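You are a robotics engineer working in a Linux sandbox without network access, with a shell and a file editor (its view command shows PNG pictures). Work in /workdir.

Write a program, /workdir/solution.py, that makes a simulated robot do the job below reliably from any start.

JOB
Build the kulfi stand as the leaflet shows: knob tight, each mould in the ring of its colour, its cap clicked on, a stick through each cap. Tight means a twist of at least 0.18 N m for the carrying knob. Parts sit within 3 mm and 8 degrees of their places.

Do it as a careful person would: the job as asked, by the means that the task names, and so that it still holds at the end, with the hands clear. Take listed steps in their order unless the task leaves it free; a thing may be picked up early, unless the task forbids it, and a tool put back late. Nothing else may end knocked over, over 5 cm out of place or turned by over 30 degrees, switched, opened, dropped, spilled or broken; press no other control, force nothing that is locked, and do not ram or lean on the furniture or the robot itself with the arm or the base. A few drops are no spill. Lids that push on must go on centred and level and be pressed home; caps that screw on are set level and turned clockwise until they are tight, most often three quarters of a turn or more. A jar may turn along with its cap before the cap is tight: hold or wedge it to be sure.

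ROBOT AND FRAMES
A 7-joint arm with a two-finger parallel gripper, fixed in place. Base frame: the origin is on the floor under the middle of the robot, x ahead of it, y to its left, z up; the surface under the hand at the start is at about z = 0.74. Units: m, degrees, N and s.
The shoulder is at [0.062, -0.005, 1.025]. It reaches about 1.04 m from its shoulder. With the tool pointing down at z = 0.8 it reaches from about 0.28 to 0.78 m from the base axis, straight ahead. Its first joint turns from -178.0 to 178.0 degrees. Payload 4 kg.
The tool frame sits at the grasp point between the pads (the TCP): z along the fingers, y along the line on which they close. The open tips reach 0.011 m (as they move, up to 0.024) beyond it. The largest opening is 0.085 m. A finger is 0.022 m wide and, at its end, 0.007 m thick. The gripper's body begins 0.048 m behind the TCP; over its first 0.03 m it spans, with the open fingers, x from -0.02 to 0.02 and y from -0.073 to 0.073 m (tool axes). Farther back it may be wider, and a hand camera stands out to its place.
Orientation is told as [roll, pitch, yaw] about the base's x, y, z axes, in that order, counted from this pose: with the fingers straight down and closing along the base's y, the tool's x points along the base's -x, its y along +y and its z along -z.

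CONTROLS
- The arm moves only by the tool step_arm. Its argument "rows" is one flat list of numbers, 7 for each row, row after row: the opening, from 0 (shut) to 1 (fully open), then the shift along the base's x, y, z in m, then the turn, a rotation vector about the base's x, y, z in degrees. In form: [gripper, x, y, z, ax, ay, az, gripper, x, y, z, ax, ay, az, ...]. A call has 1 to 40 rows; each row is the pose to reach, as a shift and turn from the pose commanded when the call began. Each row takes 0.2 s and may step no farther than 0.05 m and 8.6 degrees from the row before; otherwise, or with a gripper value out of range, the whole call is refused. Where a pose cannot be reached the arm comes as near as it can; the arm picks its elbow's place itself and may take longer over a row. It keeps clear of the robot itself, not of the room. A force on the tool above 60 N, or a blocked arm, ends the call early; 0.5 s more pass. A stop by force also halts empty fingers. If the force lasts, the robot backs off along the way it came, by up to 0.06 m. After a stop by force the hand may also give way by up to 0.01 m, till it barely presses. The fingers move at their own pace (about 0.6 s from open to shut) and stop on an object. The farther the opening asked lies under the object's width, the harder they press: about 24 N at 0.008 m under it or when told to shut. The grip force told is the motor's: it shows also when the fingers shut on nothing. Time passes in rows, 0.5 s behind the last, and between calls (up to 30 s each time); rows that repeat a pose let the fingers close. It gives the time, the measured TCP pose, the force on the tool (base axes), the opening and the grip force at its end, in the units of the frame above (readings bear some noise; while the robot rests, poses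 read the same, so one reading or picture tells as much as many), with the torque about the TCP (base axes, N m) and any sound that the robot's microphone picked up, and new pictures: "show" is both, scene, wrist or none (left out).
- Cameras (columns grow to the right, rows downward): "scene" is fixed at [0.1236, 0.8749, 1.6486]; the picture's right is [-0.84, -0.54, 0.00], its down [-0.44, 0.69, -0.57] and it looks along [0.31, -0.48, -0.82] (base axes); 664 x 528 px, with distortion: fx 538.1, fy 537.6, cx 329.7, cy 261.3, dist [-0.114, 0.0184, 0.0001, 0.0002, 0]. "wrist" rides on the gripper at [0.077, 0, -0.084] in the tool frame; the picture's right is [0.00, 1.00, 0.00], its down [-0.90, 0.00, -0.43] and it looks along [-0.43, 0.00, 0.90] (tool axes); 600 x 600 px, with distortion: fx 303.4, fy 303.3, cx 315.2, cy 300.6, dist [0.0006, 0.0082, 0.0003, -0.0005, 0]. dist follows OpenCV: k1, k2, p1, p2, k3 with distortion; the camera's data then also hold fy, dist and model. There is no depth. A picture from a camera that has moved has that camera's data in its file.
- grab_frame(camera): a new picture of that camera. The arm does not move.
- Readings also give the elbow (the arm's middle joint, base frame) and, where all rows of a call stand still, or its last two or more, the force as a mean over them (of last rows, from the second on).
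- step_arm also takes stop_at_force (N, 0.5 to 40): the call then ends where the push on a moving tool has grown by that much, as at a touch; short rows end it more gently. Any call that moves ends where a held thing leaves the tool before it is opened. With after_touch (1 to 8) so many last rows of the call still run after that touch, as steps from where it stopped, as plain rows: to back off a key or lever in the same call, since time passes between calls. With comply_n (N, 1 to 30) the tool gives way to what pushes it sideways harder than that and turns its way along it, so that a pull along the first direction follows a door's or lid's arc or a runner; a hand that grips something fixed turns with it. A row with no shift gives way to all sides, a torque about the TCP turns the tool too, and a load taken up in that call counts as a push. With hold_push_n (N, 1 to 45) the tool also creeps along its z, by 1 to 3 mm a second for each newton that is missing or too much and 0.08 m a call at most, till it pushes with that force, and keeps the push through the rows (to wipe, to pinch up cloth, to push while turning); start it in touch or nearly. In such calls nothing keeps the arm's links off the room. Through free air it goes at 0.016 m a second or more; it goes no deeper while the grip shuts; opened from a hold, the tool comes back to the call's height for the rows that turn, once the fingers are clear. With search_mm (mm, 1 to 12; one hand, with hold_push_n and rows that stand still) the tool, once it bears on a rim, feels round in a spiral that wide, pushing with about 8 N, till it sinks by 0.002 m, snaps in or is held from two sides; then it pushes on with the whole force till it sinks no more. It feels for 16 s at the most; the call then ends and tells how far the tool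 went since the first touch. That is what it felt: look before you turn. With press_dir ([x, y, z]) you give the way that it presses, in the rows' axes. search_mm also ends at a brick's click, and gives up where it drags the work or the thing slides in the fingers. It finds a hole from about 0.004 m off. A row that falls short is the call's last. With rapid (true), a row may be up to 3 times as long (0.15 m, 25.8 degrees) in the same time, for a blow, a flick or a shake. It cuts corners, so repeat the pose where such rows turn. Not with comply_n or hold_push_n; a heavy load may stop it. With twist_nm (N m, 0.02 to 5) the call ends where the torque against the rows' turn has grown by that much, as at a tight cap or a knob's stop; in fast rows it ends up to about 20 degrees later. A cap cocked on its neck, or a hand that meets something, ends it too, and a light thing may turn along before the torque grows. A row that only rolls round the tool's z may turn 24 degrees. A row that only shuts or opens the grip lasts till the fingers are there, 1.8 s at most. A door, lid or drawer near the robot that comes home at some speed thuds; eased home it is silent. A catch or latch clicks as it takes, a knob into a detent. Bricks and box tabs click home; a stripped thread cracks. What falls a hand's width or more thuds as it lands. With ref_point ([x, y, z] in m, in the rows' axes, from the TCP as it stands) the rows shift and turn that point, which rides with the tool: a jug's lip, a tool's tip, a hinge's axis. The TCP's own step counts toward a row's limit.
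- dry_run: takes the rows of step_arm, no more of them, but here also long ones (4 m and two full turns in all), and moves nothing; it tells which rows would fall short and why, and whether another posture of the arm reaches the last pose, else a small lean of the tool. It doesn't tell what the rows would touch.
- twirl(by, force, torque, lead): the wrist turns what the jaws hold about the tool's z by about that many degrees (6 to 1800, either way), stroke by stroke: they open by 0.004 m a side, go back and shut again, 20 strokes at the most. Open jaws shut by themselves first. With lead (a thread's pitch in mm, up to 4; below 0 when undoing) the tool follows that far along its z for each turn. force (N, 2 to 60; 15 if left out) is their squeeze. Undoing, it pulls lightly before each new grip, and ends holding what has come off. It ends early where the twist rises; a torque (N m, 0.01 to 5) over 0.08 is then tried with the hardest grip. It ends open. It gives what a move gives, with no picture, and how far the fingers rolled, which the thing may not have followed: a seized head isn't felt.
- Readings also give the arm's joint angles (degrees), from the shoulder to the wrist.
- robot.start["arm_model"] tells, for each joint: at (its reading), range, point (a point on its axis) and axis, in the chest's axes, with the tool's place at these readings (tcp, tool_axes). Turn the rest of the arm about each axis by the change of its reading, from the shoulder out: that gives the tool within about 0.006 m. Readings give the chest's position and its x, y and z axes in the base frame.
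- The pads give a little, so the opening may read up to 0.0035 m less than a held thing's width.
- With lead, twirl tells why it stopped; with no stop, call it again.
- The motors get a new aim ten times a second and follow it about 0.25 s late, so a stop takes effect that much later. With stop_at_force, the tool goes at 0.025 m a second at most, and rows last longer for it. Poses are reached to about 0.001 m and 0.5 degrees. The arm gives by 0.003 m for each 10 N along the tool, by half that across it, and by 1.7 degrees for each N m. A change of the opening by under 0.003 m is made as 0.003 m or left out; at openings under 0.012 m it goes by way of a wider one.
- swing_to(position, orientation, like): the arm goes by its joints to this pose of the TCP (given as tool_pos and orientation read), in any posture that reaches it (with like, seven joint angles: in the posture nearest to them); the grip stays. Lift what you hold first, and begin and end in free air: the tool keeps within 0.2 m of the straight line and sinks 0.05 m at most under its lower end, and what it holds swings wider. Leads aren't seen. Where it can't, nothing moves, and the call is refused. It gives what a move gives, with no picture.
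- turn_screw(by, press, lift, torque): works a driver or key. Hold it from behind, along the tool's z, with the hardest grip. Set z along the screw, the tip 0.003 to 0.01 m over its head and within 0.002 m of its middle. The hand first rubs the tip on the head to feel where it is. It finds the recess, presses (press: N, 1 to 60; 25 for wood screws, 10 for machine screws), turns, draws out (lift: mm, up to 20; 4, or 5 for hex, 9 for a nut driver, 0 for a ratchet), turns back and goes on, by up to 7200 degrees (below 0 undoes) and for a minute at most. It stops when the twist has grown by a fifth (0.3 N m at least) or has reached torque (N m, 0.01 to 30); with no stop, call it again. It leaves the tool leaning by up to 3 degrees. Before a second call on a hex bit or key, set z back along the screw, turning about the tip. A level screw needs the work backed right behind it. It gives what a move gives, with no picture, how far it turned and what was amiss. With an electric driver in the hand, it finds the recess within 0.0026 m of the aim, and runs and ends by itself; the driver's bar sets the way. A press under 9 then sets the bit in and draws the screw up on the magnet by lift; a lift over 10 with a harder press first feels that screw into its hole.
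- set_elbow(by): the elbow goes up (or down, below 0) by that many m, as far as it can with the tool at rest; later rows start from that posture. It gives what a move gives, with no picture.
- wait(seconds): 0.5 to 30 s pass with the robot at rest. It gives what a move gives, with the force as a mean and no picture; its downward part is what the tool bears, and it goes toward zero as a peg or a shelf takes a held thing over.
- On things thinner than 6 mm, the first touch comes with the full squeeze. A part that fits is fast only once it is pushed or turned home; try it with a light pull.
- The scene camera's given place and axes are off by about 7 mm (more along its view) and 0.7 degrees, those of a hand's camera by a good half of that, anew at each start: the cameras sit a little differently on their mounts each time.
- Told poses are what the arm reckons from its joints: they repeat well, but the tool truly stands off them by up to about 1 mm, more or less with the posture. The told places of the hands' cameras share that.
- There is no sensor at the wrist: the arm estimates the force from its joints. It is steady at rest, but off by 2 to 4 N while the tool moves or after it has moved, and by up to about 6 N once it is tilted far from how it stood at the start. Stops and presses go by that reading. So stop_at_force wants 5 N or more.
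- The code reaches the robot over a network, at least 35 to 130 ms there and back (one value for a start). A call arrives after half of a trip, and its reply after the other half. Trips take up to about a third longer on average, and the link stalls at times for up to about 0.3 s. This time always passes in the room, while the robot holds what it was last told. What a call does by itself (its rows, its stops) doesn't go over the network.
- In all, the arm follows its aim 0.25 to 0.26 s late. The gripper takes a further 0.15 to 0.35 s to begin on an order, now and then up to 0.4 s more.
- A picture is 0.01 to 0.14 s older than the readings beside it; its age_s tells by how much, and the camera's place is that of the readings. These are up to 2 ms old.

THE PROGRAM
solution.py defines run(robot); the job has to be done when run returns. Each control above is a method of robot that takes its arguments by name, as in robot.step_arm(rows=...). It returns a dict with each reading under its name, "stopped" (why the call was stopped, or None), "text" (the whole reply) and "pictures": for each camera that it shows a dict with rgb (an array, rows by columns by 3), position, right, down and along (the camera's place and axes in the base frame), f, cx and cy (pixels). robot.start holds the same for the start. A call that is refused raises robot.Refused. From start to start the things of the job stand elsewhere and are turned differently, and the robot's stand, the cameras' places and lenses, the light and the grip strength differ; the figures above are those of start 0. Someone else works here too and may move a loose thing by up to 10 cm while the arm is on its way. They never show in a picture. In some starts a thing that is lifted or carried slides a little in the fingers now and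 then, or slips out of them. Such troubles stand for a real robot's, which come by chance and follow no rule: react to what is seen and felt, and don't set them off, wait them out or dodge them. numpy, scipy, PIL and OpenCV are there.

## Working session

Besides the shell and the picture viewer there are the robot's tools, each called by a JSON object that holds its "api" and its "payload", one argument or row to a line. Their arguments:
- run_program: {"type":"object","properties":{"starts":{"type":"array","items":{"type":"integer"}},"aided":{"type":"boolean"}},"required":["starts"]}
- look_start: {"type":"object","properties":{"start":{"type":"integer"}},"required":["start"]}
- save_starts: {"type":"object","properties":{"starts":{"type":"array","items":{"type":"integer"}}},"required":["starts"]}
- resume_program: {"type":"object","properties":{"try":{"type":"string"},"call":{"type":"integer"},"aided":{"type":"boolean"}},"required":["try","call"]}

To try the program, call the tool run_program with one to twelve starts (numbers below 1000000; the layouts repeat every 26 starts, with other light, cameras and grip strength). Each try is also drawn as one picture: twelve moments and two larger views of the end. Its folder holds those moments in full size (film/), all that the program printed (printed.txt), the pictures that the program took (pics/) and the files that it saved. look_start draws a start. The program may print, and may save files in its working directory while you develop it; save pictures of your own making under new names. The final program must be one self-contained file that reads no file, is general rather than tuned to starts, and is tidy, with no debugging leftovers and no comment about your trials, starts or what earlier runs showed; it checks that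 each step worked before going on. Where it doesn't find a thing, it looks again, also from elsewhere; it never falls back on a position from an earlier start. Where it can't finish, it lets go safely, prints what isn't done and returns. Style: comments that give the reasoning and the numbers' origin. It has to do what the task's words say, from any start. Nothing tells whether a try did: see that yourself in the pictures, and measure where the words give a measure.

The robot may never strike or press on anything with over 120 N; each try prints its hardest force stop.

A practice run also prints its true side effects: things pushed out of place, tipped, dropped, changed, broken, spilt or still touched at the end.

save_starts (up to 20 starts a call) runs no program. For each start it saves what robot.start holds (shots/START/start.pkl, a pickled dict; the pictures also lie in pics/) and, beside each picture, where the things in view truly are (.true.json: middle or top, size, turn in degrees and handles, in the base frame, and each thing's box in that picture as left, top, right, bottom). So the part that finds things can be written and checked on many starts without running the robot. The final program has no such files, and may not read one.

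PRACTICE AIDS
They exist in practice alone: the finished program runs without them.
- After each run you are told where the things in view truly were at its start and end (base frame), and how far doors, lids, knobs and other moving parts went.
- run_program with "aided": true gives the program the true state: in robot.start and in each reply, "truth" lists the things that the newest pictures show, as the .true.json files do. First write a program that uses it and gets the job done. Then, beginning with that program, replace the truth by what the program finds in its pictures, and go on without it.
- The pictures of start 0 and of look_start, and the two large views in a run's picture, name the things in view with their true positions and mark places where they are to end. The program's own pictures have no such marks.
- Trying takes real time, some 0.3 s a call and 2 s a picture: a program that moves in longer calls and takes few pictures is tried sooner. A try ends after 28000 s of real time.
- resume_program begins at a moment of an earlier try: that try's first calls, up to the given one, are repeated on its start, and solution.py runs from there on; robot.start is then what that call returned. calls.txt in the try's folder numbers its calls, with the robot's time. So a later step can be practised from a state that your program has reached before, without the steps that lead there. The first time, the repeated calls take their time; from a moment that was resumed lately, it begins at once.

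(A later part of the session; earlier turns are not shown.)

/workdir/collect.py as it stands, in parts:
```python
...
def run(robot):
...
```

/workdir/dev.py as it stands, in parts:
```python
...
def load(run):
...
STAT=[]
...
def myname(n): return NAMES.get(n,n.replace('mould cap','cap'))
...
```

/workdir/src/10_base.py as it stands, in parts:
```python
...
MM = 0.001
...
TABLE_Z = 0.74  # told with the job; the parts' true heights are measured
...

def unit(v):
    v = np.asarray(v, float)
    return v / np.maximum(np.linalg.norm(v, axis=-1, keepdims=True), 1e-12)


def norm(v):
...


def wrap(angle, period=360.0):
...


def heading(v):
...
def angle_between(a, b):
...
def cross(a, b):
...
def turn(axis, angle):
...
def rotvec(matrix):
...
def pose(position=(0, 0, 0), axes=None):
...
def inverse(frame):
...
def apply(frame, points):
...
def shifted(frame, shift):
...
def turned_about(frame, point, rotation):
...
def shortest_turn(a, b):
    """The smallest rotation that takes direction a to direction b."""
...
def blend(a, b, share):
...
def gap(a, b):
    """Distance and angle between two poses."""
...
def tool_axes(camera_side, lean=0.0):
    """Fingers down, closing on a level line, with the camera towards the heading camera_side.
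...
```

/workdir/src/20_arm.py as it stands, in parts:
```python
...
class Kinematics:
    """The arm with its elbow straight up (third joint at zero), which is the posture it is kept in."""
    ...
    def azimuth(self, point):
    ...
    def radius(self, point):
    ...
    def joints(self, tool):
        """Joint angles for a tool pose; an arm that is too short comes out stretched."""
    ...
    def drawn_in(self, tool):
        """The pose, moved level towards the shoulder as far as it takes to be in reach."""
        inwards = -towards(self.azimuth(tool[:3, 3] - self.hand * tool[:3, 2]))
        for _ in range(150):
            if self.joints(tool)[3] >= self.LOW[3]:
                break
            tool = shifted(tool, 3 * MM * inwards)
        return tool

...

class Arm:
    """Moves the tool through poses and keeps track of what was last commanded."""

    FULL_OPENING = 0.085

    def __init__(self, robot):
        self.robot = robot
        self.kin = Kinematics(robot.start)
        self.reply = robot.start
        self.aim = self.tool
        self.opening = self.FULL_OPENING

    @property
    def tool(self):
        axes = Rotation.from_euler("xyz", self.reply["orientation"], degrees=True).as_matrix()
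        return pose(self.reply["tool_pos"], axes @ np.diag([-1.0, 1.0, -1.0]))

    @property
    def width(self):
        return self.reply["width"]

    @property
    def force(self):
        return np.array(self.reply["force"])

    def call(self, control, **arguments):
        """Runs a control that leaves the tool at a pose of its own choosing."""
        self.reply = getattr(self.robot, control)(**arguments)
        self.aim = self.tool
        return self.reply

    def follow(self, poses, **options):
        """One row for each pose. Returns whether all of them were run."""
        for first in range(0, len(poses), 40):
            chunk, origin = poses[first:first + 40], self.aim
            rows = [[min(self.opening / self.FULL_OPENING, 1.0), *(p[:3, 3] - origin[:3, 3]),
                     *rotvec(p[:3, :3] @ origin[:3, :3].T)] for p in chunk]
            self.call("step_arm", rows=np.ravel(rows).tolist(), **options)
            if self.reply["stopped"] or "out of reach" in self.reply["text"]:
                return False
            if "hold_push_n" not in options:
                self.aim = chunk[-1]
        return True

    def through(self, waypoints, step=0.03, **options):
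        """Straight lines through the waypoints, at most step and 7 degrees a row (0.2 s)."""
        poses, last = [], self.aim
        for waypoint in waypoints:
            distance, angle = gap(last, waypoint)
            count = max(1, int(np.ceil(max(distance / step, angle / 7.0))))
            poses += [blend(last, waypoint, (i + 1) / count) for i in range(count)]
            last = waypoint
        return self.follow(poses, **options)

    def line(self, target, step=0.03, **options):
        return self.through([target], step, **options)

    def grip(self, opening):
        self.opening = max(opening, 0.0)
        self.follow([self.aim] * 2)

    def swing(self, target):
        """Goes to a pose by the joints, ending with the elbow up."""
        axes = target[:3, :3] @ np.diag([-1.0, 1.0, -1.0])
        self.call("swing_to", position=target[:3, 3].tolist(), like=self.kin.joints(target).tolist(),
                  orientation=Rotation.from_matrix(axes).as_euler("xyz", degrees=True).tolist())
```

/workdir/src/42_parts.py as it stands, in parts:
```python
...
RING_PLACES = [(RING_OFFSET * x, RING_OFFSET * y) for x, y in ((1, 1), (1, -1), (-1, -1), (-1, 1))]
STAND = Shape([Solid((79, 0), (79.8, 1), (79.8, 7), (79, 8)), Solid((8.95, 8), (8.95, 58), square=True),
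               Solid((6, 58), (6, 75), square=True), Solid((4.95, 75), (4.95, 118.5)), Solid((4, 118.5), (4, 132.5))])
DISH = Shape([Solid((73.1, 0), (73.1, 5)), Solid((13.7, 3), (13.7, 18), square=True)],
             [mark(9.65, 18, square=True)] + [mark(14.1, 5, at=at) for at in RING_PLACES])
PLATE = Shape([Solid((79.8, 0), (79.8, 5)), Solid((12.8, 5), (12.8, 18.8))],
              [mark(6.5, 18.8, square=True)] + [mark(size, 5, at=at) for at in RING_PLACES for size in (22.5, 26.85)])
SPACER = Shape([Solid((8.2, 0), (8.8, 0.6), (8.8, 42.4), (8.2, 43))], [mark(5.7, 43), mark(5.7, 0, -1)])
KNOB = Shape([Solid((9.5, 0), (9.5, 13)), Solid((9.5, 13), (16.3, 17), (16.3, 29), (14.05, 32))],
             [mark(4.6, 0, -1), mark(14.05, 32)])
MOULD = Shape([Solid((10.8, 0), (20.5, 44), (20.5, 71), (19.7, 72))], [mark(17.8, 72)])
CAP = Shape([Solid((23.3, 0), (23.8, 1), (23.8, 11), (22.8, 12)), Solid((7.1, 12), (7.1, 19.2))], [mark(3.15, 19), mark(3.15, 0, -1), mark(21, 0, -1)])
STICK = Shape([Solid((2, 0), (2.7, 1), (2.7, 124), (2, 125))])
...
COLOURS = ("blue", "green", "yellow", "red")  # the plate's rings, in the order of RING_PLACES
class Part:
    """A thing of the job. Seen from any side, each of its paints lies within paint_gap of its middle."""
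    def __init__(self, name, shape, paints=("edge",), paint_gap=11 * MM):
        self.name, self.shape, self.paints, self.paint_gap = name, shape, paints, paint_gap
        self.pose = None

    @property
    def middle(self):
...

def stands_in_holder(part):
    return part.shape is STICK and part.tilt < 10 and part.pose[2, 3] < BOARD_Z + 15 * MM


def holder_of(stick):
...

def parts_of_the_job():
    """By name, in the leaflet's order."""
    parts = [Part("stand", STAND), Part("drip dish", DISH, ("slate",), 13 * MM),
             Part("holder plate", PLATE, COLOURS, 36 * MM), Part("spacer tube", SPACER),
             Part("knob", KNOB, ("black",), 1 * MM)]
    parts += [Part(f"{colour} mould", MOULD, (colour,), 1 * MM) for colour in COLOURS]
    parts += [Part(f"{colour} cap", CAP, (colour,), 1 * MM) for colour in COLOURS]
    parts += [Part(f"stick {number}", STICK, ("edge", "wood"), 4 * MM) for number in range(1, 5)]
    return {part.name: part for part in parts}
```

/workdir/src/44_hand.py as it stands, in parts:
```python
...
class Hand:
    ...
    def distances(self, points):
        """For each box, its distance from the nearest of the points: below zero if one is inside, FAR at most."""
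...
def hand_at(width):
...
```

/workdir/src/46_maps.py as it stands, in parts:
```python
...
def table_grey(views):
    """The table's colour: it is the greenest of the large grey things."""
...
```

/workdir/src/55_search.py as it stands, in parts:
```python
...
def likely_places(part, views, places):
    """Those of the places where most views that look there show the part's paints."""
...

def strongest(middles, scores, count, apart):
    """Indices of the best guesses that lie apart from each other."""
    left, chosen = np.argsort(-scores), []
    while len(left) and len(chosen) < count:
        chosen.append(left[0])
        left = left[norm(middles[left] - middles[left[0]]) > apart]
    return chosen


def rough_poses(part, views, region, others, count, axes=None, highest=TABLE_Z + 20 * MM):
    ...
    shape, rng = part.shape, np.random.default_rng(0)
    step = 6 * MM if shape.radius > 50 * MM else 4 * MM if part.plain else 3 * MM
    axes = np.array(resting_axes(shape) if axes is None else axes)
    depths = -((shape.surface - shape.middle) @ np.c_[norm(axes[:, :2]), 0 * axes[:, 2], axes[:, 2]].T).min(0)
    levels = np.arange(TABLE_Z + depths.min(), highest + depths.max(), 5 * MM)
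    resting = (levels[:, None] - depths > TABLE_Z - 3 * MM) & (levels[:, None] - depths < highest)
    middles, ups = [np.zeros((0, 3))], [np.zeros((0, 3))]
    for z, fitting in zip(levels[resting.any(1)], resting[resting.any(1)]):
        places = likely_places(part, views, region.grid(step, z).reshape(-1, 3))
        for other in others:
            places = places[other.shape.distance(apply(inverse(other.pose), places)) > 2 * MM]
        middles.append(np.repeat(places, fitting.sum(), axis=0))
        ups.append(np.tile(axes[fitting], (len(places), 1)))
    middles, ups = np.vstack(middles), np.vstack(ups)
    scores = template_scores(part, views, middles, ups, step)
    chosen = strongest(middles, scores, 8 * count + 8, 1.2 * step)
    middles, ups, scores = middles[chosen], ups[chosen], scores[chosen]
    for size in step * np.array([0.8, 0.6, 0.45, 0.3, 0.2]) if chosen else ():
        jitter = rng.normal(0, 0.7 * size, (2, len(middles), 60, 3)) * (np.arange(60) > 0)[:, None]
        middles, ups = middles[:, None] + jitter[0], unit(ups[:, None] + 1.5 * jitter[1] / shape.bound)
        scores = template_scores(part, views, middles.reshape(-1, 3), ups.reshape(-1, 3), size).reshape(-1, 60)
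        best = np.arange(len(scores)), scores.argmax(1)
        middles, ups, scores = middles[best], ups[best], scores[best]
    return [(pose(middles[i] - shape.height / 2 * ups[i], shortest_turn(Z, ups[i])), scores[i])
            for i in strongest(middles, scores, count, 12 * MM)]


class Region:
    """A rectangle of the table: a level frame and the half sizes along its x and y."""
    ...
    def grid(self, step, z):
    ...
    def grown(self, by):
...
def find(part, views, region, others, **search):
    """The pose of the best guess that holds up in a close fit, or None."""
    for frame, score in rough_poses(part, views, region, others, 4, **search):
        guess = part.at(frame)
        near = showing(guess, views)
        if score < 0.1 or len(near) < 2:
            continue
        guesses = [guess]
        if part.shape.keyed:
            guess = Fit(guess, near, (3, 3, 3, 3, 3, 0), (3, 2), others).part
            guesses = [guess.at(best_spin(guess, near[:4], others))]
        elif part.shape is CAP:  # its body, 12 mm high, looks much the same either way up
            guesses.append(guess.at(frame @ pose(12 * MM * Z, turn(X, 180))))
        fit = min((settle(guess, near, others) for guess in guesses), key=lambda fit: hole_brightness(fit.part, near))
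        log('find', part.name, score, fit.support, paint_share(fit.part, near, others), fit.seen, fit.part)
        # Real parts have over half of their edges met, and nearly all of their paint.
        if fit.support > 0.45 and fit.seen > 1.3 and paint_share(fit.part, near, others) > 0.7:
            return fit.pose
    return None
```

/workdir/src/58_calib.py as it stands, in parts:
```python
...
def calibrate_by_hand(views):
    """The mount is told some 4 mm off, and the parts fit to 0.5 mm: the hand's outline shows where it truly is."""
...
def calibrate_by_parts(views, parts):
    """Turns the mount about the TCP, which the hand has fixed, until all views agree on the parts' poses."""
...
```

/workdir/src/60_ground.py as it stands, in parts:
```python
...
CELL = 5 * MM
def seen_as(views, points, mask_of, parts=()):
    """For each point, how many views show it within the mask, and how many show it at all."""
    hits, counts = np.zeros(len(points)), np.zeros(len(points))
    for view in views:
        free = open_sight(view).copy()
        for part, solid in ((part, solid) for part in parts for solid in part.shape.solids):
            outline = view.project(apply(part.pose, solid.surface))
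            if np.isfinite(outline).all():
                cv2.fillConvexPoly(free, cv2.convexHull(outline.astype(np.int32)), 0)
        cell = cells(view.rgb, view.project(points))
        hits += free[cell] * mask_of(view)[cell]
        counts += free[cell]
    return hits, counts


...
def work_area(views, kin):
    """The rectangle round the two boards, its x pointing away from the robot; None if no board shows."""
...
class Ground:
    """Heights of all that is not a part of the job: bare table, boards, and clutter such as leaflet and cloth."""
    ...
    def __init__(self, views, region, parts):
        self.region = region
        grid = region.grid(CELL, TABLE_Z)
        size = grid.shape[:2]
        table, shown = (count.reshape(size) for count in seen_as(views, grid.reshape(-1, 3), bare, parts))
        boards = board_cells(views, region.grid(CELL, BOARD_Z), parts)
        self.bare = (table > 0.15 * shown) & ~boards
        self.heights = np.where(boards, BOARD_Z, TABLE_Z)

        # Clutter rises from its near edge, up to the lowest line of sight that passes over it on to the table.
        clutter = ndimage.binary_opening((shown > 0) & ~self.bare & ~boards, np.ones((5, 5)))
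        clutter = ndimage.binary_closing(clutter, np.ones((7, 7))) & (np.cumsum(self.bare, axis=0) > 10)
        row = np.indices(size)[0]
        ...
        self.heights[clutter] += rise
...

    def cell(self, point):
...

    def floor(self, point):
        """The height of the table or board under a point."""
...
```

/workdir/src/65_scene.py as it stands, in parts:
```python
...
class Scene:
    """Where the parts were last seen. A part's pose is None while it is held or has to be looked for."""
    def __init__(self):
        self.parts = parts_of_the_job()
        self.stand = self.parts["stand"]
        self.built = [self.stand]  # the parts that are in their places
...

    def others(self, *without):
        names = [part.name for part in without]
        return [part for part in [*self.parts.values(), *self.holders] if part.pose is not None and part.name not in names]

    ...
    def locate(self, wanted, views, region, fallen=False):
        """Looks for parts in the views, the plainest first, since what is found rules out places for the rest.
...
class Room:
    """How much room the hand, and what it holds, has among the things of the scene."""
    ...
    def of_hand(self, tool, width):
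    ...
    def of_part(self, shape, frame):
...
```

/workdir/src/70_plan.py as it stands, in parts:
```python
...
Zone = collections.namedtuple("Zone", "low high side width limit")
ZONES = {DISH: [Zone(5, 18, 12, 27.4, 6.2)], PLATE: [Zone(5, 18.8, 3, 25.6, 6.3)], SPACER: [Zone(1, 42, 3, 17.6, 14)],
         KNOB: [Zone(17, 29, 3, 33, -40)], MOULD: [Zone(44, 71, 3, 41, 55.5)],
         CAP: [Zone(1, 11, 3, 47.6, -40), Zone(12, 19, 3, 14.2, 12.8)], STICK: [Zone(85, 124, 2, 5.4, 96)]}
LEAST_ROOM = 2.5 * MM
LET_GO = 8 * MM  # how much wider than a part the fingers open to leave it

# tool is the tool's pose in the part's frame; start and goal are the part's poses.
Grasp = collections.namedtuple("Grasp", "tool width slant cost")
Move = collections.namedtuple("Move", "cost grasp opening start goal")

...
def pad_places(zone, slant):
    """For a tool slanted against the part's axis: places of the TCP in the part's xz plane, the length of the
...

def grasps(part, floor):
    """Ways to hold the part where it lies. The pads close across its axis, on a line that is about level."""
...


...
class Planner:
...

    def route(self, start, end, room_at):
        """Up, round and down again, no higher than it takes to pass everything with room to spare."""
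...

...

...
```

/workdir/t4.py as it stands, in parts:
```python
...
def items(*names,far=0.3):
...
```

```bash
cd /workdir && mkdir -p bak && cp -r src bak/src1 && python - <<'EOF'
import re
def sub(f,a,b,n=1):
    s=open(f).read(); assert a in s,(f,a); open(f,'w').write(s.replace(a,b) if n==0 else s.replace(a,b,n))
sub('src/60_ground.py','''            if np.isfinite(outline).all():
                cv2.fillConvexPoly''','''            outline = outline[np.isfinite(outline).all(1)]
            if len(outline):
                cv2.fillConvexPoly''')
sub('src/60_ground.py','''        clutter = ndimage.binary_opening((shown > 0) & ~self.bare & ~boards, np.ones((5, 5)))
''','''        clutter = ndimage.binary_opening((shown > 0) & ~self.bare & ~boards & ~self.under(parts), np.ones((5, 5)))
''')
s=open('src/60_ground.py').read(); s=s[:s.index('    def floor(')]+'''    def under(self, parts):
        covered = np.zeros_like(self.bare)
        for part in parts:
            covered[self.cell(apply(part.pose, part.shape.surface))] = True
        return covered
'''; open('src/60_ground.py','w').write(s)
sub('src/55_search.py','''        places = likely_places(part, views, region.grid(step, z).reshape(-1, 3))
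        for other in others:
            places = places[other.shape.distance(apply(inverse(other.pose), places)) > 2 * MM]
''','''        places = likely_places(part, views, region.grid(step, z).reshape(-1, 3))
        places = places[vacant(places, others)]
''')
sub('src/55_search.py','''        middles, ups, scores = middles[best], ups[best], scores[best]
''','''        middles, ups, scores = middles[best], ups[best], scores[best] * vacant(middles[best], others)
''')
sub('src/55_search.py','''def strongest(''','''def vacant(places, others):
    """Which places no known part takes up. A stick is so thin that guesses 1 cm off may still mean that stick."""
    free = np.ones(len(places), bool)
    for other in others:
        free &= other.shape.distance(apply(inverse(other.pose), places)) > (10 if other.shape is STICK else 2) * MM
    return free


def strongest(''')
sub('src/55_search.py','''> 0.7:
            return fit.pose''','''> 0.7 \\
                and vacant([fit.part.middle], others)[0]:
            return fit.pose''')

# the arm without a separate aim
s=open('src/20_arm.py').read(); s=s[:s.index('class Arm:')]+'''class Arm:
    """Moves the tool through poses. Rows count from the measured pose, which cancels the arm's sag."""

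    FULL_OPENING = 0.085

    def __init__(self, robot):
        self.robot = robot
        self.kin = Kinematics(robot.start)
        self.reply = robot.start
        self.opening = self.FULL_OPENING

    @property
    def tool(self):
        axes = Rotation.from_euler("xyz", self.reply["orientation"], degrees=True).as_matrix()
        return pose(self.reply["tool_pos"], axes @ np.diag([-1.0, 1.0, -1.0]))

    @property
    def width(self):
        return self.reply["width"]

    @property
    def force(self):
        return np.array(self.reply["force"])

    @property
    def torque(self):
        return np.array(self.reply["ft_torque"])

    def call(self, control, **arguments):
        self.reply = getattr(self.robot, control)(**arguments)

    def follow(self, poses, **options):
        """One row for each pose. Returns whether all of them were run."""
        for first in range(0, len(poses), 40):
            origin = self.tool
            rows = [[min(self.opening / self.FULL_OPENING, 1.0), *(p[:3, 3] - origin[:3, 3]),
                     *rotvec(p[:3, :3] @ origin[:3, :3].T)] for p in poses[first:first + 40]]
            self.call("step_arm", rows=np.ravel(rows).tolist(), **options)
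            if self.reply["stopped"] or "out of reach" in self.reply["text"]:
                return False
        return True

    def through(self, waypoints, step=0.03, **options):
        """Straight lines through the waypoints, at most step and 7 degrees a row (0.2 s)."""
        poses, last = [], self.tool
        for waypoint in waypoints:
            distance, angle = gap(last, waypoint)
            count = max(1, int(np.ceil(max(distance / step, angle / 7.0))))
            poses += [blend(last, waypoint, (i + 1) / count) for i in range(count)]
            last = waypoint
        return self.follow(poses, **options)

    def line(self, target, step=0.03, **options):
        return self.through([target], step, **options)

    def rise(self, height, step=0.01, **options):
        return self.line(self.kin.drawn_in(shifted(self.tool, height * Z)), step, **options)

    def stay(self, rows=1, **options):
        return self.follow([self.tool] * rows, **options)

    def grip(self, opening):
        self.opening = max(opening, 0.0)
        self.stay(2)

    def swing(self, target):
        """Goes to a pose by the joints, ending with the elbow up."""
        axes = target[:3, :3] @ np.diag([-1.0, 1.0, -1.0])
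        self.call("swing_to", position=target[:3, 3].tolist(), like=self.kin.joints(target).tolist(),
                  orientation=Rotation.from_matrix(axes).as_euler("xyz", degrees=True).tolist())
'''; open('src/20_arm.py','w').write(s)
sub('src/20_arm.py','''>= self.LOW[3]:''','''>= self.LOW[3] - 4:''')
sub('src/20_arm.py','''range(150)''','''range(300)''')
sub('src/20_arm.py','''3 * MM * inwards''','''1.5 * MM * inwards''')

s=open('src/42_parts.py').read(); s=s[:s.index('def parts_of_the_job')]+'''def parts_of_the_job():
    """In the leaflet's order."""
    stand = Part("stand", STAND)
    dish = Part("drip dish", DISH, ("slate",), 13 * MM).on(stand, 8, (132.5, 75, 58))
    plate = Part("holder plate", PLATE, COLOURS, 36 * MM).on(stand, 58, (132.5, 118.5, 75))
    spacer = Part("spacer tube", SPACER).on(stand, 76.8, (132.5, 118.5))
    knob = Part("knob", KNOB, ("black",), 1 * MM).on(stand, 119.8, (132.5,))
    moulds = [Part(f"{colour} mould", MOULD, (colour,), 1 * MM).on(plate, -45, (5, -36), at)
              for colour, at in zip(COLOURS, RING_PLACES)]
    caps = [Part(f"{colour} cap", CAP, (colour,), 1 * MM).on(mould, 64, (72,)) for colour, mould in zip(COLOURS, moulds)]
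    sticks = [Part(f"stick for the {cap.name}", STICK, ("edge", "wood"), 4 * MM).on(cap, -61, (19.2,)) for cap in caps]
    return [stand, dish, plate, spacer, knob, *moulds, *caps, *sticks]
'''; open('src/42_parts.py','w').write(s)
sub('src/42_parts.py','''        self.pose = None

''','''        self.pose = self.carrier = self.seat = self.gates = None

    def on(self, carrier, height, gates, at=(0, 0)):
        """Its place in the carrier's frame, in mm. Gates are the heights where it has to get past an edge."""
        self.carrier, self.seat = carrier, pose(np.array([*at, height]) * MM)
        self.gates = (np.array(gates) - height) * MM
        return self

''')

s=open('src/70_plan.py').read()
head=s[:s.index('def grasps(')]; route=s[s.index('    def route('):]
head=head.replace("MOULD: [Zone(44, 71, 3, 41, 55.5)],","MOULD: [Zone(44, 71, 3, 41, limit) for limit in (54, 60)],").replace("STICK: [Zone(85, 124, 2, 5.4, 96)]}","\n         STICK: [Zone(85, 124, 2, 5.4, limit) for limit in (96, 109)]}").replace("12.8)], \n","12.8)],\n")
head=head.replace('''Grasp = collections.namedtuple("Grasp", "tool width slant cost")
Move = collections.namedtuple("Move", "cost grasp opening start goal")''','''Move = collections.namedtuple("Move", "cost tool width opening start goal", defaults=[None] * 5)
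NO_MOVE = Move(np.inf)''').replace("LEAST_ROOM =","SLANTS = sorted({sign * slant for sign in (1, -1) for slant in (0, 4, 8, 12, 16, *np.arange(22.5, 181, 7.5))})\nLEAST_ROOM =")
open('src/70_plan.py','w').write(head+'''def grasps(part):
    """Ways to hold the part where it lies; the pads close across its axis, on a line that is about level.

    For each (zone, slant, pad place, spin): the poses that the part may count as having, with their costs.
    """
    found = collections.defaultdict(list)
    floor = max(apply(part.pose, part.shape.surface)[:, 2].min(), TABLE_Z - MM)
    spins = range(0, 360, 90 if part.shape is DISH else 15)
    for start, zone, spin, slant in itertools.product(same_poses(part), ZONES[part.shape], spins, SLANTS):
        frame = start @ pose(axes=turn(Z, spin))
        up = frame[2, :3]
        if abs(up[1]) > (0.45 if abs(up[2]) > 0.7 else 0.2) or up @ tool_axes(0, slant)[:, 2] > -0.45:
            continue
        places, bearing, pad = pad_places(zone, slant)
        lowest = frame[2, 3] + places @ up + (pad @ up).min() - abs(up[1]) * (zone.width / 2 + 10) * MM
        # As deep as the floor allows, and less deep, for where something low is in the way.
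        for usable in (bearing * (lowest > floor + lift * MM) for lift in (1.3, 4, 11.3, 30)):
            if usable.max(initial=0) > 3:
                starts = found[zone, slant, usable.argmax(), spin * part.shape.keyed]
                if not starts or starts[-1][1] is not frame and starts[-1][1] is not start:
                    starts.append((8 / usable.max() + abs(slant) / 45 + 2 * abs(up[1]), start if part.shape.keyed else frame))
    return found


def same_poses(part):
    """A round part's pose with its y axis level. If its ends are alike, any that is not below may be its top."""
    if part.shape.keyed:
        return [part.pose]
    axes = [part.pose[:3, 2]]
    if part.shape in (STICK, SPACER):
        axes = [axis for axis in (axes[0], -axes[0]) if axis[2] > -0.5]
    sides = [unit(cross(Z, axis)) if abs(axis[2]) < 0.999 else unit(cross(axis, X)) for axis in axes]
    return [pose(part.middle - part.shape.height / 2 * axis, np.array([cross(side, axis), side, axis]).T)
            for axis, side in zip(axes, sides)]


def cheapest(options, surcharge, limit):
    """Of sorted (cost, pose) options, the one that costs least with its surcharge, which is slow to work out."""
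    best = np.inf, None
    for cost, frame in options:
        if cost >= min(limit, best[0]):
            break
        best = min(best, (cost + surcharge(frame), frame), key=first)
    return best


class Planner:
    def __init__(self, scene, kin):
        self.scene, self.kin = scene, kin

    def strain(self, tool, rise):
        """What it costs the arm to work at a pose and that far straight above it; infinite if it cannot."""
        margin = -1 if tool[2, 2] > -0.45 else min(self.kin.margin(tool), self.kin.margin(shifted(tool, rise * Z)))
        if margin < 0:
            return np.inf
        return max(12 - margin, 0) / 25 + (self.kin.joints(tool)[6] / 190) ** 2 + angle_between(tool[:3, 2], -Z) / 150

    @staticmethod
    def crowding(room, tool, widths, rise):
        """What it costs that things are near the hand there, and on its way straight down."""
        least = min(room.of_hand(tool, width) for width in widths)
        for height in np.arange(15 * MM, rise, 15 * MM):
            if least >= LEAST_ROOM:
                least = min(least, room.of_hand(shifted(tool, height * Z), max(widths)))
        return np.inf if least < LEAST_ROOM else 6 * MM / least - 6 * MM / FAR

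    def best_move(self, part, goals, rise, suits=lambda zone, slant: True):
        """The cheapest way to take the part to one of the goals, which are (cost, pose), coming down by rise."""
        at_start, at_goal = Room(self.scene, [part], part), Room(self.scene, [part])
        options, best = [], NO_MOVE
        for (zone, slant, place, spin), starts in grasps(part).items():
            tool = pose(axes=turn(Z, spin)) @ pose(pad_places(zone, slant)[0][place], tool_axes(0, slant))
            picks = sorted(((cost + self.strain(start @ tool, 45 * MM), start) for cost, start in starts), key=first)
            if suits(zone, slant) and np.isfinite(picks[0][0]):
                places = sorted(((cost + self.strain(goal @ tool, rise), goal) for cost, goal in goals), key=first)
                options.append((picks[0][0] + places[0][0], tool, zone.width * MM, picks, places))

        def picking(start):
            return min((self.crowding(at_start, start @ tool, (width + 2 * MM, opening), 60 * MM) + cost, opening)
                       for cost, opening in ((0, width + 14 * MM), (0.4, width + 6 * MM)))

        def placing(goal):
            return self.crowding(at_goal, goal @ tool, (width, width + LET_GO), rise)

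        for least, tool, width, picks, places in sorted(options, key=first):
            if least < best.cost:
                place_cost, goal = cheapest(places, placing, best.cost - picks[0][0])
                pick_cost, start = cheapest(picks, lambda start: picking(start)[0], min(best.cost, 99) - place_cost)
                if pick_cost + place_cost < best.cost:
                    best = Move(pick_cost + place_cost, tool, width, picking(start)[1], start, goal)
        return best

    def to_seat(self, part):
        seats = [(0, seat_of(part) @ pose(axes=turn(Z, spin))) for spin in range(0, 360, 90 if part.shape.keyed else 10)]
        if part.shape is PLATE:  # as the leaflet shows it: the blue and green rings at the back
            seats = [(1.5 * (seat[:3, 0] @ self.scene.area.frame[:3, 0] < 0.707), seat) for _, seat in seats]

        def suits(zone, slant):  # the knob is turned, and a cap is pressed home by its top, in the grip that sets it on
            return abs(slant) < 25 and zone.low > 10 if part.shape in (KNOB, CAP) else True

        return self.best_move(part, seats, part.gates[0] + HOVER, suits)

    def to_rest(self, part, upright=True):
        """To free table, for a new grip. What is laid down points to the side, so that both its ends can be reached."""
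        ground, shape = self.scene.ground, part.shape
        free = ground.bare & ~ground.under(self.scene.others(part))
        space = (ndimage.distance_transform_edt(np.pad(free, 1))[1:-1, 1:-1] * CELL - shape.bound).ravel()
        spots = ground.grid.reshape(-1, 3)
        merit = (np.minimum(space, 0.10) - 0.4 * np.abs(norm(spots[:, :2] - self.kin.shoulder[:2]) - 0.52)
                 - 0.06 * norm(spots - part.middle) - (space < 20 * MM))
        axes = turn(Y, 0 if upright else 77.6 if shape is MOULD else 90)  # a mould lies on its taper
        lie = pose(np.r_[-(axes @ shape.middle)[:2], -(shape.surface @ axes[2]).min()], axes)
        spins = range(0, 360, 30) if upright else (-120, -105, -90, -75, 75, 90, 105, 120)
        rests = [(10 * (merit.max() - merit[index]), pose(spots[index], turn(Z, self.kin.azimuth(spots[index]) + spin)) @ lie)
                 for index in strongest(spots, merit, 4, 0.1) for spin in spins]
        return self.best_move(part, rests, 30 * MM)

    def next_move(self, part):
        """The move to the part's seat or, if there is no good one, to a rest; and whether it is the former."""
        direct = self.to_seat(part)
        if direct.cost > AWKWARD and part.shape is not STICK:
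            move = self.to_rest(part)
            if move.cost > AWKWARD and part.tilt > 60:
                move = min(move, self.to_rest(part, upright=False), key=first)
            onward = self.to_seat(part.at(move.goal)).cost if move.cost < np.inf and move.goal[2, 2] > 0.9 else 0
            if max(move.cost, onward) < direct.cost - 1:
                return move, False
        return direct, True

'''+route)
sub('src/70_plan.py','LET_GO = 8','AWKWARD = 6.0  # the cost of a move from which on a new grip is worth its while; an easy one costs 1 to 3\nHOVER = 8 * MM  # how far above its first gate a part is lined up\nLET_GO = 8')
sub('src/10_base.py','def unit(v):','def first(pair):\n    return pair[0]\n\n\ndef unit(v):')
sub('src/42_parts.py','def stands_in_holder','''def seat_of(part):
    """Where the part belongs, given where its carrier is: plumb under the carrier's edge that it meets first."""
    seat = part.carrier.pose @ part.seat
    return turned_about(seat, apply(seat, part.gates[0] * Z), shortest_turn(seat[:3, 2], Z))


def stands_in_holder''')
sub('src/65_scene.py','self.stand = self.parts["stand"]','self.stand = self.parts[0]')
sub('src/65_scene.py','[*self.parts.values(), *self.holders]','self.parts + self.holders')
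EOF
grep -n "first" src/*.py | grep -v "key=first" | cut -c1-150
cat > t19.py <<'EOF'
from dev import *
def scene_of(r):
    out,x,poses,g=pickle.load(open(f'v/det_{r}.pkl','rb')); S=Scene()
    for q,p in zip(S.parts,poses): q.pose=p
    G=Ground.__new__(Ground); G.__dict__.update(g); G.region=Region(g['region']['frame'],g['region']['half']); S.ground=G; S.area=G.region
    S.holders=[holder_of(p) for p in S.parts if p.shape is STICK and p.pose is not None]
    return S
def rehearse(S,K,quiet=0):
    P=Planner(S,K)
    for grp in (S.parts[1:2],S.parts[2:3],S.parts[3:4],S.parts[4:5],S.parts[5:9],S.parts[9:13],S.parts[13:]):
      for p in sorted(grp,key=lambda p:-K.radius(seat_of(p)[:3,3])):
        for k in range(4):
            if p.pose is None: print('  ',p.name,'MISSING'); p.pose=seat_of(p); break
            t0=time.time(); m,final=P.next_move(p)
            if m.cost==np.inf: print('  ',p.name,'NONE',p.tilt,time.time()-t0); p.pose=seat_of(p); break
            T0,T1=m.start@m.tool,m.goal@m.tool; R=Room(S,[p]); t1=time.time()
            try: way='%.2f'%max(T[2,3] for T in P.route(shifted(T0,.035*Z),shifted(T1,(p.gates[0]+HOVER if final else .02)*Z),lambda T:min(R.of_hand(T,m.width),R.of_part(p.shape,T@inverse(m.tool)))))
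            except Setback: way='NOWAY'
            if m.cost>quiet or not final or way=='NOWAY': print('  %-13s tilt %3.0f r %.2f cost %.1f slant %4.0f w %.0f/%.0f tcp %s lean %2.0f/%2.0f j7 %4.0f/%4.0f room %.0f/%.0f %s %.1fs'%(p.name[-13:],p.tilt,K.radius(p.middle),m.cost,angle_between(m.tool[:3,2],-Z)*np.sign(m.tool[2,0]),m.width/MM,m.opening/MM,np.round([norm(m.tool[:2,3])/MM,m.tool[2,3]/MM]),angle_between(T0[:3,2],-Z),angle_between(T1[:3,2],-Z),K.joints(T0)[6],K.joints(T1)[6],Room(S,[p],p).of_hand(T0,m.opening)/MM,R.of_hand(T1,m.width+LET_GO)/MM,'' if final else 'REST',t1-t0),way,'%.1fs'%(time.time()-t1),flush=True)
            p.pose=m.goal
            if final: break
if __name__=='__main__':
  for a in sys.argv[1:]:
    r='008_start'+a; S=scene_of(r); K=Kinematics(pickle.load(open(f'shots/{a}/start.pkl','rb'))); print(r,'stand r %.2f'%K.radius(S.stand.middle)); rehearse(S,K,3)
EOF
cat > t12.py <<'EOF'
from dev import *
for r in ['008_start'+a for a in sys.argv[1:]]:
    t0=time.time(); d,m,V=load(r); calibrate_by_hand(V); m.grey=table_grey(V); K=Kinematics(d['start'])
    A=work_area(V,K); S=Scene(); R=A.grown((.17,.2)); out=[]
    S.locate([p for p in S.parts if p.shape in(DISH,MOULD,PLATE,STAND)],V,R)
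    calibrate_by_parts(V,S.others()); x=np.r_[m.correction[:3,3]/MM,rotvec(m.correction)]; STAT.clear(); S=Scene()
    S.locate(S.parts,V,R); known=S.others()
    for t in d['truth']:
        e=min([norm(p.middle-t['centre'])/MM for p in known if p.name[:5]==myname(t['name'])[:5]]+[999])
        if e>3: print(r,t['name'],round(e,1))
    G=Ground(V,A.grown((.27,.3)),known)
    pickle.dump((out,x,[p.pose for p in S.parts],G.__dict__|dict(region=G.region.__dict__)),open(f'v/det_{r}.pkl','wb'))
EOF
export OMP_NUM_THREADS=1 OPENBLAS_NUM_THREADS=1
(python t12.py 0 3 4 5 8 11 > /tmp/a.txt 2>&1 &  python t12.py 14 16 20 22 23 25 > /tmp/b.txt 2>&1; wait); cat /tmp/a.txt /tmp/b.txt
```

```text
src/10_base.py:28:def first(pair):
src/20_arm.py:108:        for first in range(0, len(poses), 40):
src/20_arm.py:111:                     *rotvec(p[:3, :3] @ origin[:3, :3].T)] for p in poses[first:first + 40]]
src/40_shape.py:115:        point, tangent, first, second = self.creases.transpose(1, 0, 2)
src/40_shape.py:116:        front = ((eye - point) * first).sum(1) > 0, ((eye - point) * second).sum(1) > 0
src/40_shape.py:120:        rows = np.concatenate([np.stack([point, tangent, first + second], 1)[shown]]
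src/42_parts.py:53:    """Where the part belongs, given where its carrier is: plumb under the carrier's edge that it meets first."""
src/55_search.py:27:    for view, first in itertools.product(views, range(0, len(middles), 5000)):
src/55_search.py:28:        places = apply(inverse(view.camera), middles[first:first + 5000])
src/55_search.py:30:        places, up = places[shown], axes[first + shown] @ view.camera[:3, :3]
src/55_search.py:45:        hits[first + shown] += ((hit - CHANCE) * seen).sum(1) * worth[slants]
src/55_search.py:46:        counts[first + shown] += seen.sum(1)
src/65_scene.py:22:        """Looks for parts in the views, the plainest first, since what is found rules out places for the rest.
src/70_plan.py:13:HOVER = 8 * MM  # how far above its first gate a part is lined up
008_start3 holder plate 485.0
008_start14 green mould 3.6
008_start16 bamboo stick 9.4
```

```bash
cd /workdir && python - <<'EOF'
import re
s=open('src/10_base.py').read().replace('def first(pair):\n    return pair[0]\n\n\n',''); open('src/10_base.py','w').write(s)
s=open('src/70_plan.py').read().replace('key=first','key=cost_of').replace('def cheapest(','def cost_of(option):\n    return option[0]\n\n\ndef cheapest('); open('src/70_plan.py','w').write(s)
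EOF
cat > ed.py <<'EOF'
def sub(f,a,b):
    f='/workdir/src/'+[n for n in __import__('os').listdir('/workdir/src') if n.startswith(str(f))][0] if isinstance(f,int) else f
    s=open(f).read(); assert s.count(a)==1,(f,s.count(a),a); open(f,'w').write(s.replace(a,b))
def between(f,a,b,new):
    f='/workdir/src/'+[n for n in __import__('os').listdir('/workdir/src') if n.startswith(str(f))][0] if isinstance(f,int) else f
    s=open(f).read(); i=s.index(a); j=s.index(b,i+1) if b else len(s); open(f,'w').write(s[:i]+new+s[j:])
EOF
export OMP_NUM_THREADS=1 OPENBLAS_NUM_THREADS=1; (timeout 400 python -u t19.py 0 3 4 5 8 11 >/tmp/a.txt 2>&1 & timeout 400 python -u t19.py 14 16 20 22 23 25 >/tmp/b.txt 2>&1; wait); cat /tmp/a.txt /tmp/b.txt
```

```text
008_start0 stand r 0.65
  drip dish     tilt   0 r 0.82 cost 3.5 slant   30 w 27/41 tcp [ 7. 31.] lean 30/30 j7  -59/ 103 room 20/7  0.5s 0.93 0.1s
  holder plate  tilt  11 r 0.79 cost 3.1 slant   30 w 26/40 tcp [ 5. 32.] lean 27/30 j7  -47/  98 room 20/11  0.5s 0.93 0.1s
008_start3 stand r 0.64
  drip dish     tilt   0 r 0.79 cost 3.5 slant   30 w 27/41 tcp [ 7. 31.] lean 30/30 j7  -60/ 104 room 20/7  0.4s 0.93 0.1s
   holder plate MISSING
008_start4 stand r 0.64
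  drip dish     tilt   0 r 0.76 cost 3.5 slant  -30 w 27/41 tcp [ 7. 31.] lean 30/30 j7  -96/ -71 room 20/7  0.5s 0.93 0.0s
008_start5 stand r 0.64
  drip dish     tilt   0 r 0.73 cost 3.4 slant  -30 w 27/41 tcp [ 7. 31.] lean 30/30 j7  -82/ -63 room 20/7  0.5s 0.93 0.0s
  knob          tilt 180 r 0.73 cost 5.3 slant  135 w 33/47 tcp [11.  8.] lean 45/45 j7   54/-129 room 20/20 REST 0.9s 0.80 0.1s
  knob          tilt  90 r 0.61 cost 2.7 slant  -30 w 33/47 tcp [ 8. 35.] lean 60/30 j7  132/   0 room 20/20 REST 0.8s 0.80 0.0s
  green mould   tilt   0 r 0.85 cost 3.2 slant   30 w 41/55 tcp [ 5. 78.] lean 30/30 j7   35/ 102 room 15/5  1.5s 0.95 0.1s
  yellow mould  tilt  79 r 0.55 cost 5.1 slant   30 w 41/47 tcp [ 4. 84.] lean 49/30 j7   20/  88 room 3/11  3.4s 0.96 0.1s
  yellow cap    tilt  22 r 0.77 cost 2.9 slant   30 w 48/62 tcp [ 7. 24.] lean 15/30 j7  -27/ 127 room 20/20 REST 2.5s 0.81 0.0s
008_start8 stand r 0.60
  drip dish     tilt   0 r 0.76 cost 3.4 slant  -30 w 27/41 tcp [ 7. 31.] lean 30/30 j7  -97/  49 room 20/7  0.6s 0.96 0.1s
   knob NONE 91.11936103993963 0.11030936241149902
008_start11 stand r 0.71
  drip dish     tilt   0 r 0.89 cost 4.6 slant   52 w 27/41 tcp [11. 28.] lean 53/52 j7  -85/ 124 room 20/6  0.1s 0.92 0.1s
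  blue cap      tilt   0 r 0.62 cost 3.2 slant   12 w 14/28 tcp [ 1. 39.] lean 12/12 j7   -7/  -3 room 20/6  0.5s 0.96 0.1s
008_start14 stand r 0.63
  drip dish     tilt   0 r 0.76 cost 3.5 slant   30 w 27/41 tcp [ 7. 31.] lean 30/30 j7  -49/ 114 room 20/7  0.6s 0.93 0.1s
  green mould   tilt  77 r 0.87 cost 5.3 slant  112 w 41/55 tcp [ 9. 69.] lean 36/35 j7   25/ 131 room 9/20 REST 0.3s 0.84 0.1s
  green mould   tilt  78 r 0.52 cost 3.1 slant   30 w 41/55 tcp [ 4. 84.] lean 48/30 j7   38/ 113 room 11/11  2.6s 0.97 0.1s
008_start16 stand r 0.64
  drip dish     tilt   0 r 0.82 cost 3.5 slant   30 w 27/41 tcp [ 7. 31.] lean 30/30 j7  -59/ 103 room 20/7  0.3s 0.93 0.1s
   knob NONE 180.0 1.0181660652160645
   yellow mould NONE 77.66922352634249 0.31476259231567383
  yellow cap    tilt  18 r 0.71 cost 3.6 slant   23 w 14/28 tcp [ 2. 39.] lean  5/23 j7   -7/  55 room 20/5  0.5s 0.95 0.1s
008_start20 stand r 0.64
  drip dish     tilt   0 r 0.82 cost 3.5 slant   30 w 27/41 tcp [ 7. 31.] lean 30/30 j7  -60/ 106 room 20/7  0.3s 0.93 0.1s
  yellow cap    tilt  13 r 0.72 cost 3.5 slant   16 w 14/28 tcp [ 1. 39.] lean  3/16 j7    2/  -2 room 20/5  0.5s 0.95 0.1s
008_start22 stand r 0.69
  drip dish     tilt   0 r 0.78 cost 3.5 slant   30 w 27/41 tcp [ 7. 31.] lean 30/30 j7  -54/ 105 room 20/7  0.2s 0.93 0.1s
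  yellow cap    tilt  23 r 0.70 cost 3.6 slant   12 w 14/28 tcp [ 1. 39.] lean 14/12 j7  -32/   0 room 20/6  1.2s 0.95 0.1s
008_start23 stand r 0.64
  drip dish     tilt   0 r 0.76 cost 3.5 slant  -30 w 27/41 tcp [ 7. 31.] lean 30/30 j7  -97/ -73 room 20/7  0.5s 0.93 0.0s
   knob NONE 180.0 0.772585391998291
  green mould   tilt  77 r 0.75 cost 3.1 slant   90 w 41/55 tcp [13. 64.] lean 13/12 j7   11/  96 room 20/20 REST 0.2s 0.86 0.1s
008_start25 stand r 0.64
  drip dish     tilt   0 r 0.75 cost 3.4 slant  -30 w 27/41 tcp [ 7. 31.] lean 30/30 j7  -91/  60 room 20/7  0.5s 0.96 0.2s
   knob NONE 180.0 0.8111059665679932
   green mould NONE 78.3071101201934 0.35555100440979004
  yellow cap    tilt  11 r 0.81 cost 2.6 slant   30 w 48/62 tcp [ 6. 24.] lean 19/30 j7    1/ 126 room 20/20 REST 2.2s 0.80 0.0s
```

```bash
cd /workdir && cat > t20.py <<'EOF'
from t19 import *
a,n=sys.argv[1:3]
S=scene_of('008_start'+a); st=pickle.load(open(f'shots/{a}/start.pkl','rb')); K=Kinematics(st); P=Planner(S,K)
for p in S.parts[1:]:
    if p.name==n: break
    if len(sys.argv)<5: p.pose=seat_of(p)
G=grasps(p); print(n,len(G),'r %.2f'%K.radius(p.middle),'axis',wrap(heading(p.pose[:3,2])-K.azimuth(p.middle)))
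R=Room(S,[p],p)
def show(T,R,w):
    h=hand_at(w); d=h.distances(apply(inverse(T),R.things)); f=np.minimum(h.distances(apply(inverse(T),R.floor)),apply(T,h.corners)[...,2].min(1)-TABLE_Z)
    return 'q %s things %.0f@%d floor %.1f,%.0f@%d'%(K.joints(T)[[1,3,4,5,6]].round(),d.min()/MM,d.argmin(),f[:2].min()/MM,f[2:].min()/MM,f[2:].argmin()+2)
rows=collections.defaultdict(list)
for (zone,slant,place,spin),starts in G.items():
    tool=pose(pad_places(zone,slant)[0][place],tool_axes(0,slant))
    for c,s in starts: rows[slant].append((-min(K.margin(s@tool),5)-min(R.of_hand(s@tool,zone.width*MM+.006)/MM,5),s@tool,zone.width*MM,tool[:3,3]/MM))
lo,hi=map(float,sys.argv[3].split(','))
for sl in sorted(rows):
    if lo<=abs(sl)<=hi:
        c,T,w,t=min(rows[sl],key=cost_of); print('  ',sl,t.round(),'lean %.0f'%angle_between(T[:3,2],-Z),show(T,R,w+.006))
EOF
export OMP_NUM_THREADS=1 OPENBLAS_NUM_THREADS=1; python t20.py 16 knob 120,150; python t20.py 23 knob 120,150; python t20.py 8 knob 30,90; python t20.py 16 'yellow mould' 60,110;  python t20.py 25 'green mould' 60,110; python -c "
import pickle; print(pickle.load(open('shots/0/start.pkl','rb'))['arm_model']['range'])"
```

```text
knob 38 r 0.46 axis 139.55159825771096
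   -150.0 [5. 0. 3.] lean 30 q [ 47. 103. -44.  45. 137.] things 20@0 floor 3.2,5@2
   -142.5 [7. 0. 4.] lean 37 q [  51.  100.   47.   52. -145.] things 20@0 floor 3.2,5@2
   -135.0 [11.  0.  5.] lean 45 q [ 59.  87. -40.  68. 149.] things 20@0 floor 3.2,5@2
   -127.5 [12.  0.  6.] lean 53 q [ 68.  69. -34.  86. 151.] things 20@0 floor 3.3,5@3
   -120.0 [14.  0.  8.] lean 60 q [  74.   61.   36.   96. -151.] things 20@0 floor 3.3,5@2
   120.0 [-13.   0.  11.] lean 60 q [ 62. 132. 112.  65. -15.] things 20@0 floor 0.5,-22@14
   127.5 [-13.   0.   9.] lean 52 q [ 56. 132. 115.  56.  -9.] things 20@0 floor 0.4,-5@14
   135.0 [-11.   0.   8.] lean 45 q [ 50. 131. 116.  46.  -2.] things 20@0 floor 0.5,5@2
   142.5 [-9.  0.  7.] lean 37 q [ 45. 129. 113.  35.   9.] things 20@0 floor 0.6,5@2
   150.0 [-7.  0.  6.] lean 30 q [ 41. 126. 102.  25.  26.] things 20@0 floor 1.3,5@3
knob 38 r 0.35 axis -33.69861459808175
   -150.0 [5. 0. 3.] lean 30 q [ 43. 118. -43.  41. 153.] things 20@0 floor 3.3,5@2
   -142.5 [9. 0. 7.] lean 38 q [ 48. 152. 138.  51. 158.] things 20@0 floor 1.4,5@2
   -135.0 [11.  0.  8.] lean 45 q [  57.  154. -132.   62. -148.] things 20@0 floor 1.2,5@3
   -127.5 [13.  0.  9.] lean 53 q [ 58. 142. 104.  55. 154.] things 20@0 floor 1.2,5@3
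   -120.0 [13.  0. 11.] lean 60 q [ 65. 140.  98.  60. 151.] things 20@0 floor 1.3,5@3
   120.0 [-13.   0.  11.] lean 60 q [ 61. 128.  77.  57. -10.] things 20@0 floor 1.3,-21@14
   127.5 [-13.   0.   9.] lean 53 q [ 55. 131.  80.  51.  -7.] things 20@0 floor 1.2,-4@14
   135.0 [-11.   0.   8.] lean 45 q [ 50. 133.  83.  45.  -3.] things 20@0 floor 1.2,5@2
   142.5 [-9.  0.  7.] lean 38 q [ 45. 125.  62.  41.  15.] things 20@0 floor 1.4,5@3
   150.0 [-7.  0.  6.] lean 30 q [ 41. 126.  60.  34.  22.] things 20@0 floor 2.1,5@2
knob 84 r 0.41 axis -157.72420309918778
   -90.0 [13.  0. 23.] lean 1 q [ 37. 116.  -1.  26.  24.] things 20@0 floor 3.3,5@2
   -82.5 [20.  0. 25.] lean 9 q [ 34. 123. -14.  15.  39.] things 20@0 floor 3.3,5@3
   -75.0 [21.  0. 27.] lean 16 q [ 33. 130. -74.   8. 102.] things 20@0 floor 3.3,5@3
   -67.5 [21.  0. 27.] lean 24 q [  35.  137. -132.   17.  163.] things 20@0 floor 3.3,5@3
   -60.0 [11.  0. 29.] lean 31 q [  40.  143. -145.   33. -177.] things 20@0 floor 3.3,5@2
   -52.5 [11.  0. 31.] lean 39 q [  47.  147. -147.   50. -168.] things 20@0 floor 3.3,5@2
   -45.0 [11.  0. 34.] lean 46 q [  56.  151. -144.   66. -159.] things 20@0 floor 3.3,5@3
   -37.5 [ 8.  0. 34.] lean 54 q [  66.  152. -138.   80. -149.] things 20@0 floor 3.3,5@2
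   -30.0 [ 7.  0. 35.] lean 61 q [  76.  151. -130.   89. -140.] things 20@0 floor 3.3,5@2
   30.0 [-7.  0. 35.] lean 61 q [  76.  151. -130.   89.   40.] things 20@0 floor 3.3,-21@14
   37.5 [-17.   0.  34.] lean 54 q [  64.  153. -138.   79.   30.] things 20@0 floor 3.3,4@14
   45.0 [-18.   0.  32.] lean 46 q [  54.  151. -143.   65.   20.] things 20@0 floor 3.3,5@3
   52.5 [-20.   0.  31.] lean 39 q [  44.  148. -145.   48.   11.] things 20@0 floor 3.3,5@2
   60.0 [-20.   0.  29.] lean 31 q [  38.  142. -143.   32.    1.] things 20@0 floor 3.3,5@2
   67.5 [-21.   0.  27.] lean 24 q [  35.  137. -132.   17.  -17.] things 20@0 floor 3.3,5@2
   75.0 [-21.   0.  27.] lean 16 q [ 33. 130. -74.   8. -78.] things 20@0 floor 3.3,5@2
   82.5 [-13.   0.  25.] lean 9 q [  35.  123.  -15.   14. -140.] things 20@0 floor 3.3,5@3
   90.0 [-13.   0.  22.] lean 1 q [  37.  116.   -1.   26. -156.] things 20@0 floor 3.3,5@3
yellow mould 78 r 0.73 axis 63.21293964246178
   -105.0 [10.  0. 74.] lean 27 q [ 71.  39. -29.  63. -97.] things -11@14 floor 3.0,5@3
   -97.5 [11.  0. 67.] lean 20 q [  72.   34.  -20.   68. -105.] things -2@3 floor 3.0,4@2
   -90.0 [13.  0. 70.] lean 12 q [  76.   22.  -12.   77. -112.] things -1@3 floor 3.0,4@2
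   -82.5 [16.  0. 73.] lean 5 q [  85.    0.   -4.   93. -118.] things -0@1 floor 3.0,5@2
   -75.0 [16.  0. 76.] lean 3 q [  85.    0.    2.   96. -120.] things -0@1 floor 3.0,5@2
   -67.5 [15.  0. 78.] lean 10 q [  86.    0.    9.  100. -122.] things -0@1 floor 3.0,4@2
   -60.0 [14.  0. 80.] lean 18 q [  86.    0.   15.  104. -123.] things -1@1 floor 3.0,4@2
   60.0 [-14.   0.  80.] lean 18 q [ 86.   0.  15. 104.  57.] things -1@0 floor 3.0,4@3
   67.5 [-15.   0.  78.] lean 10 q [ 86.   0.   9. 100.  58.] things -0@0 floor 3.0,4@3
   75.0 [-16.   0.  76.] lean 3 q [85.  0.  2. 96. 60.] things -0@0 floor 3.0,5@3
   82.5 [-16.   0.  73.] lean 5 q [85.  0. -4. 93. 62.] things -0@0 floor 3.0,5@3
   90.0 [-13.   0.  70.] lean 12 q [ 76.  22. -12.  77.  68.] things -1@2 floor 3.0,4@3
   97.5 [-11.   0.  67.] lean 20 q [ 72.  34. -20.  68.  75.] things -2@2 floor 3.0,4@3
   105.0 [-11.   0.  68.] lean 27 q [ 71.  40. -29.  63.  84.] things -3@2 floor 3.0,4@3
green mould 78 r 0.71 axis -68.83893173770942
   -105.0 [10.  0. 74.] lean 27 q [69. 45. 29. 63. 90.] things -11@14 floor 3.0,5@3
   -97.5 [10.  0. 73.] lean 19 q [69. 41. 20. 66. 98.] things -3@2 floor 3.0,5@3
   -90.0 [13.  0. 64.] lean 12 q [ 70.  36.  12.  71. 105.] things -2@0 floor 3.0,4@2
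   -82.5 [14.  0. 67.] lean 4 q [ 74.  27.   4.  78. 111.] things -2@0 floor 3.0,4@3
   -75.0 [16.  0. 70.] lean 3 q [ 81.  10.  -3.  91. 115.] things -3@4 floor 3.0,4@3
   -67.5 [15.  0. 78.] lean 11 q [ 85.   0. -10. 100. 117.] things -7@4 floor 3.0,4@2
   -60.0 [13.  0. 74.] lean 18 q [ 87.   0. -16. 102. 118.] things -11@12 floor 3.0,4@3
   60.0 [-13.   0.  74.] lean 18 q [ 87.   0. -16. 102. -62.] things -13@14 floor 3.0,4@2
   67.5 [-15.   0.  72.] lean 11 q [ 86.   0. -10.  99. -64.] things -11@14 floor 3.0,4@2
   75.0 [-16.   0.  70.] lean 3 q [ 81.  10.  -3.  91. -65.] things -5@14 floor 3.0,4@2
   82.5 [-14.   0.  67.] lean 4 q [ 74.  27.   4.  78. -69.] things -2@1 floor 3.0,4@2
   90.0 [-13.   0.  64.] lean 12 q [ 70.  36.  12.  71. -75.] things -2@1 floor 3.0,4@3
   97.5 [-11.   0.  67.] lean 19 q [ 69.  41.  20.  66. -82.] things -2@3 floor 3.0,4@3
   105.0 [-11.   0.  68.] lean 27 q [ 69.  45.  29.  63. -90.] things -3@3 floor 3.0,4@3
[[-175.0, 175.0], [-126.0, 126.0], [-175.0, 175.0], [2.0, 145.0], [-175.0, 175.0], [-117.0, 117.0], [-175.0, 175.0]]
```

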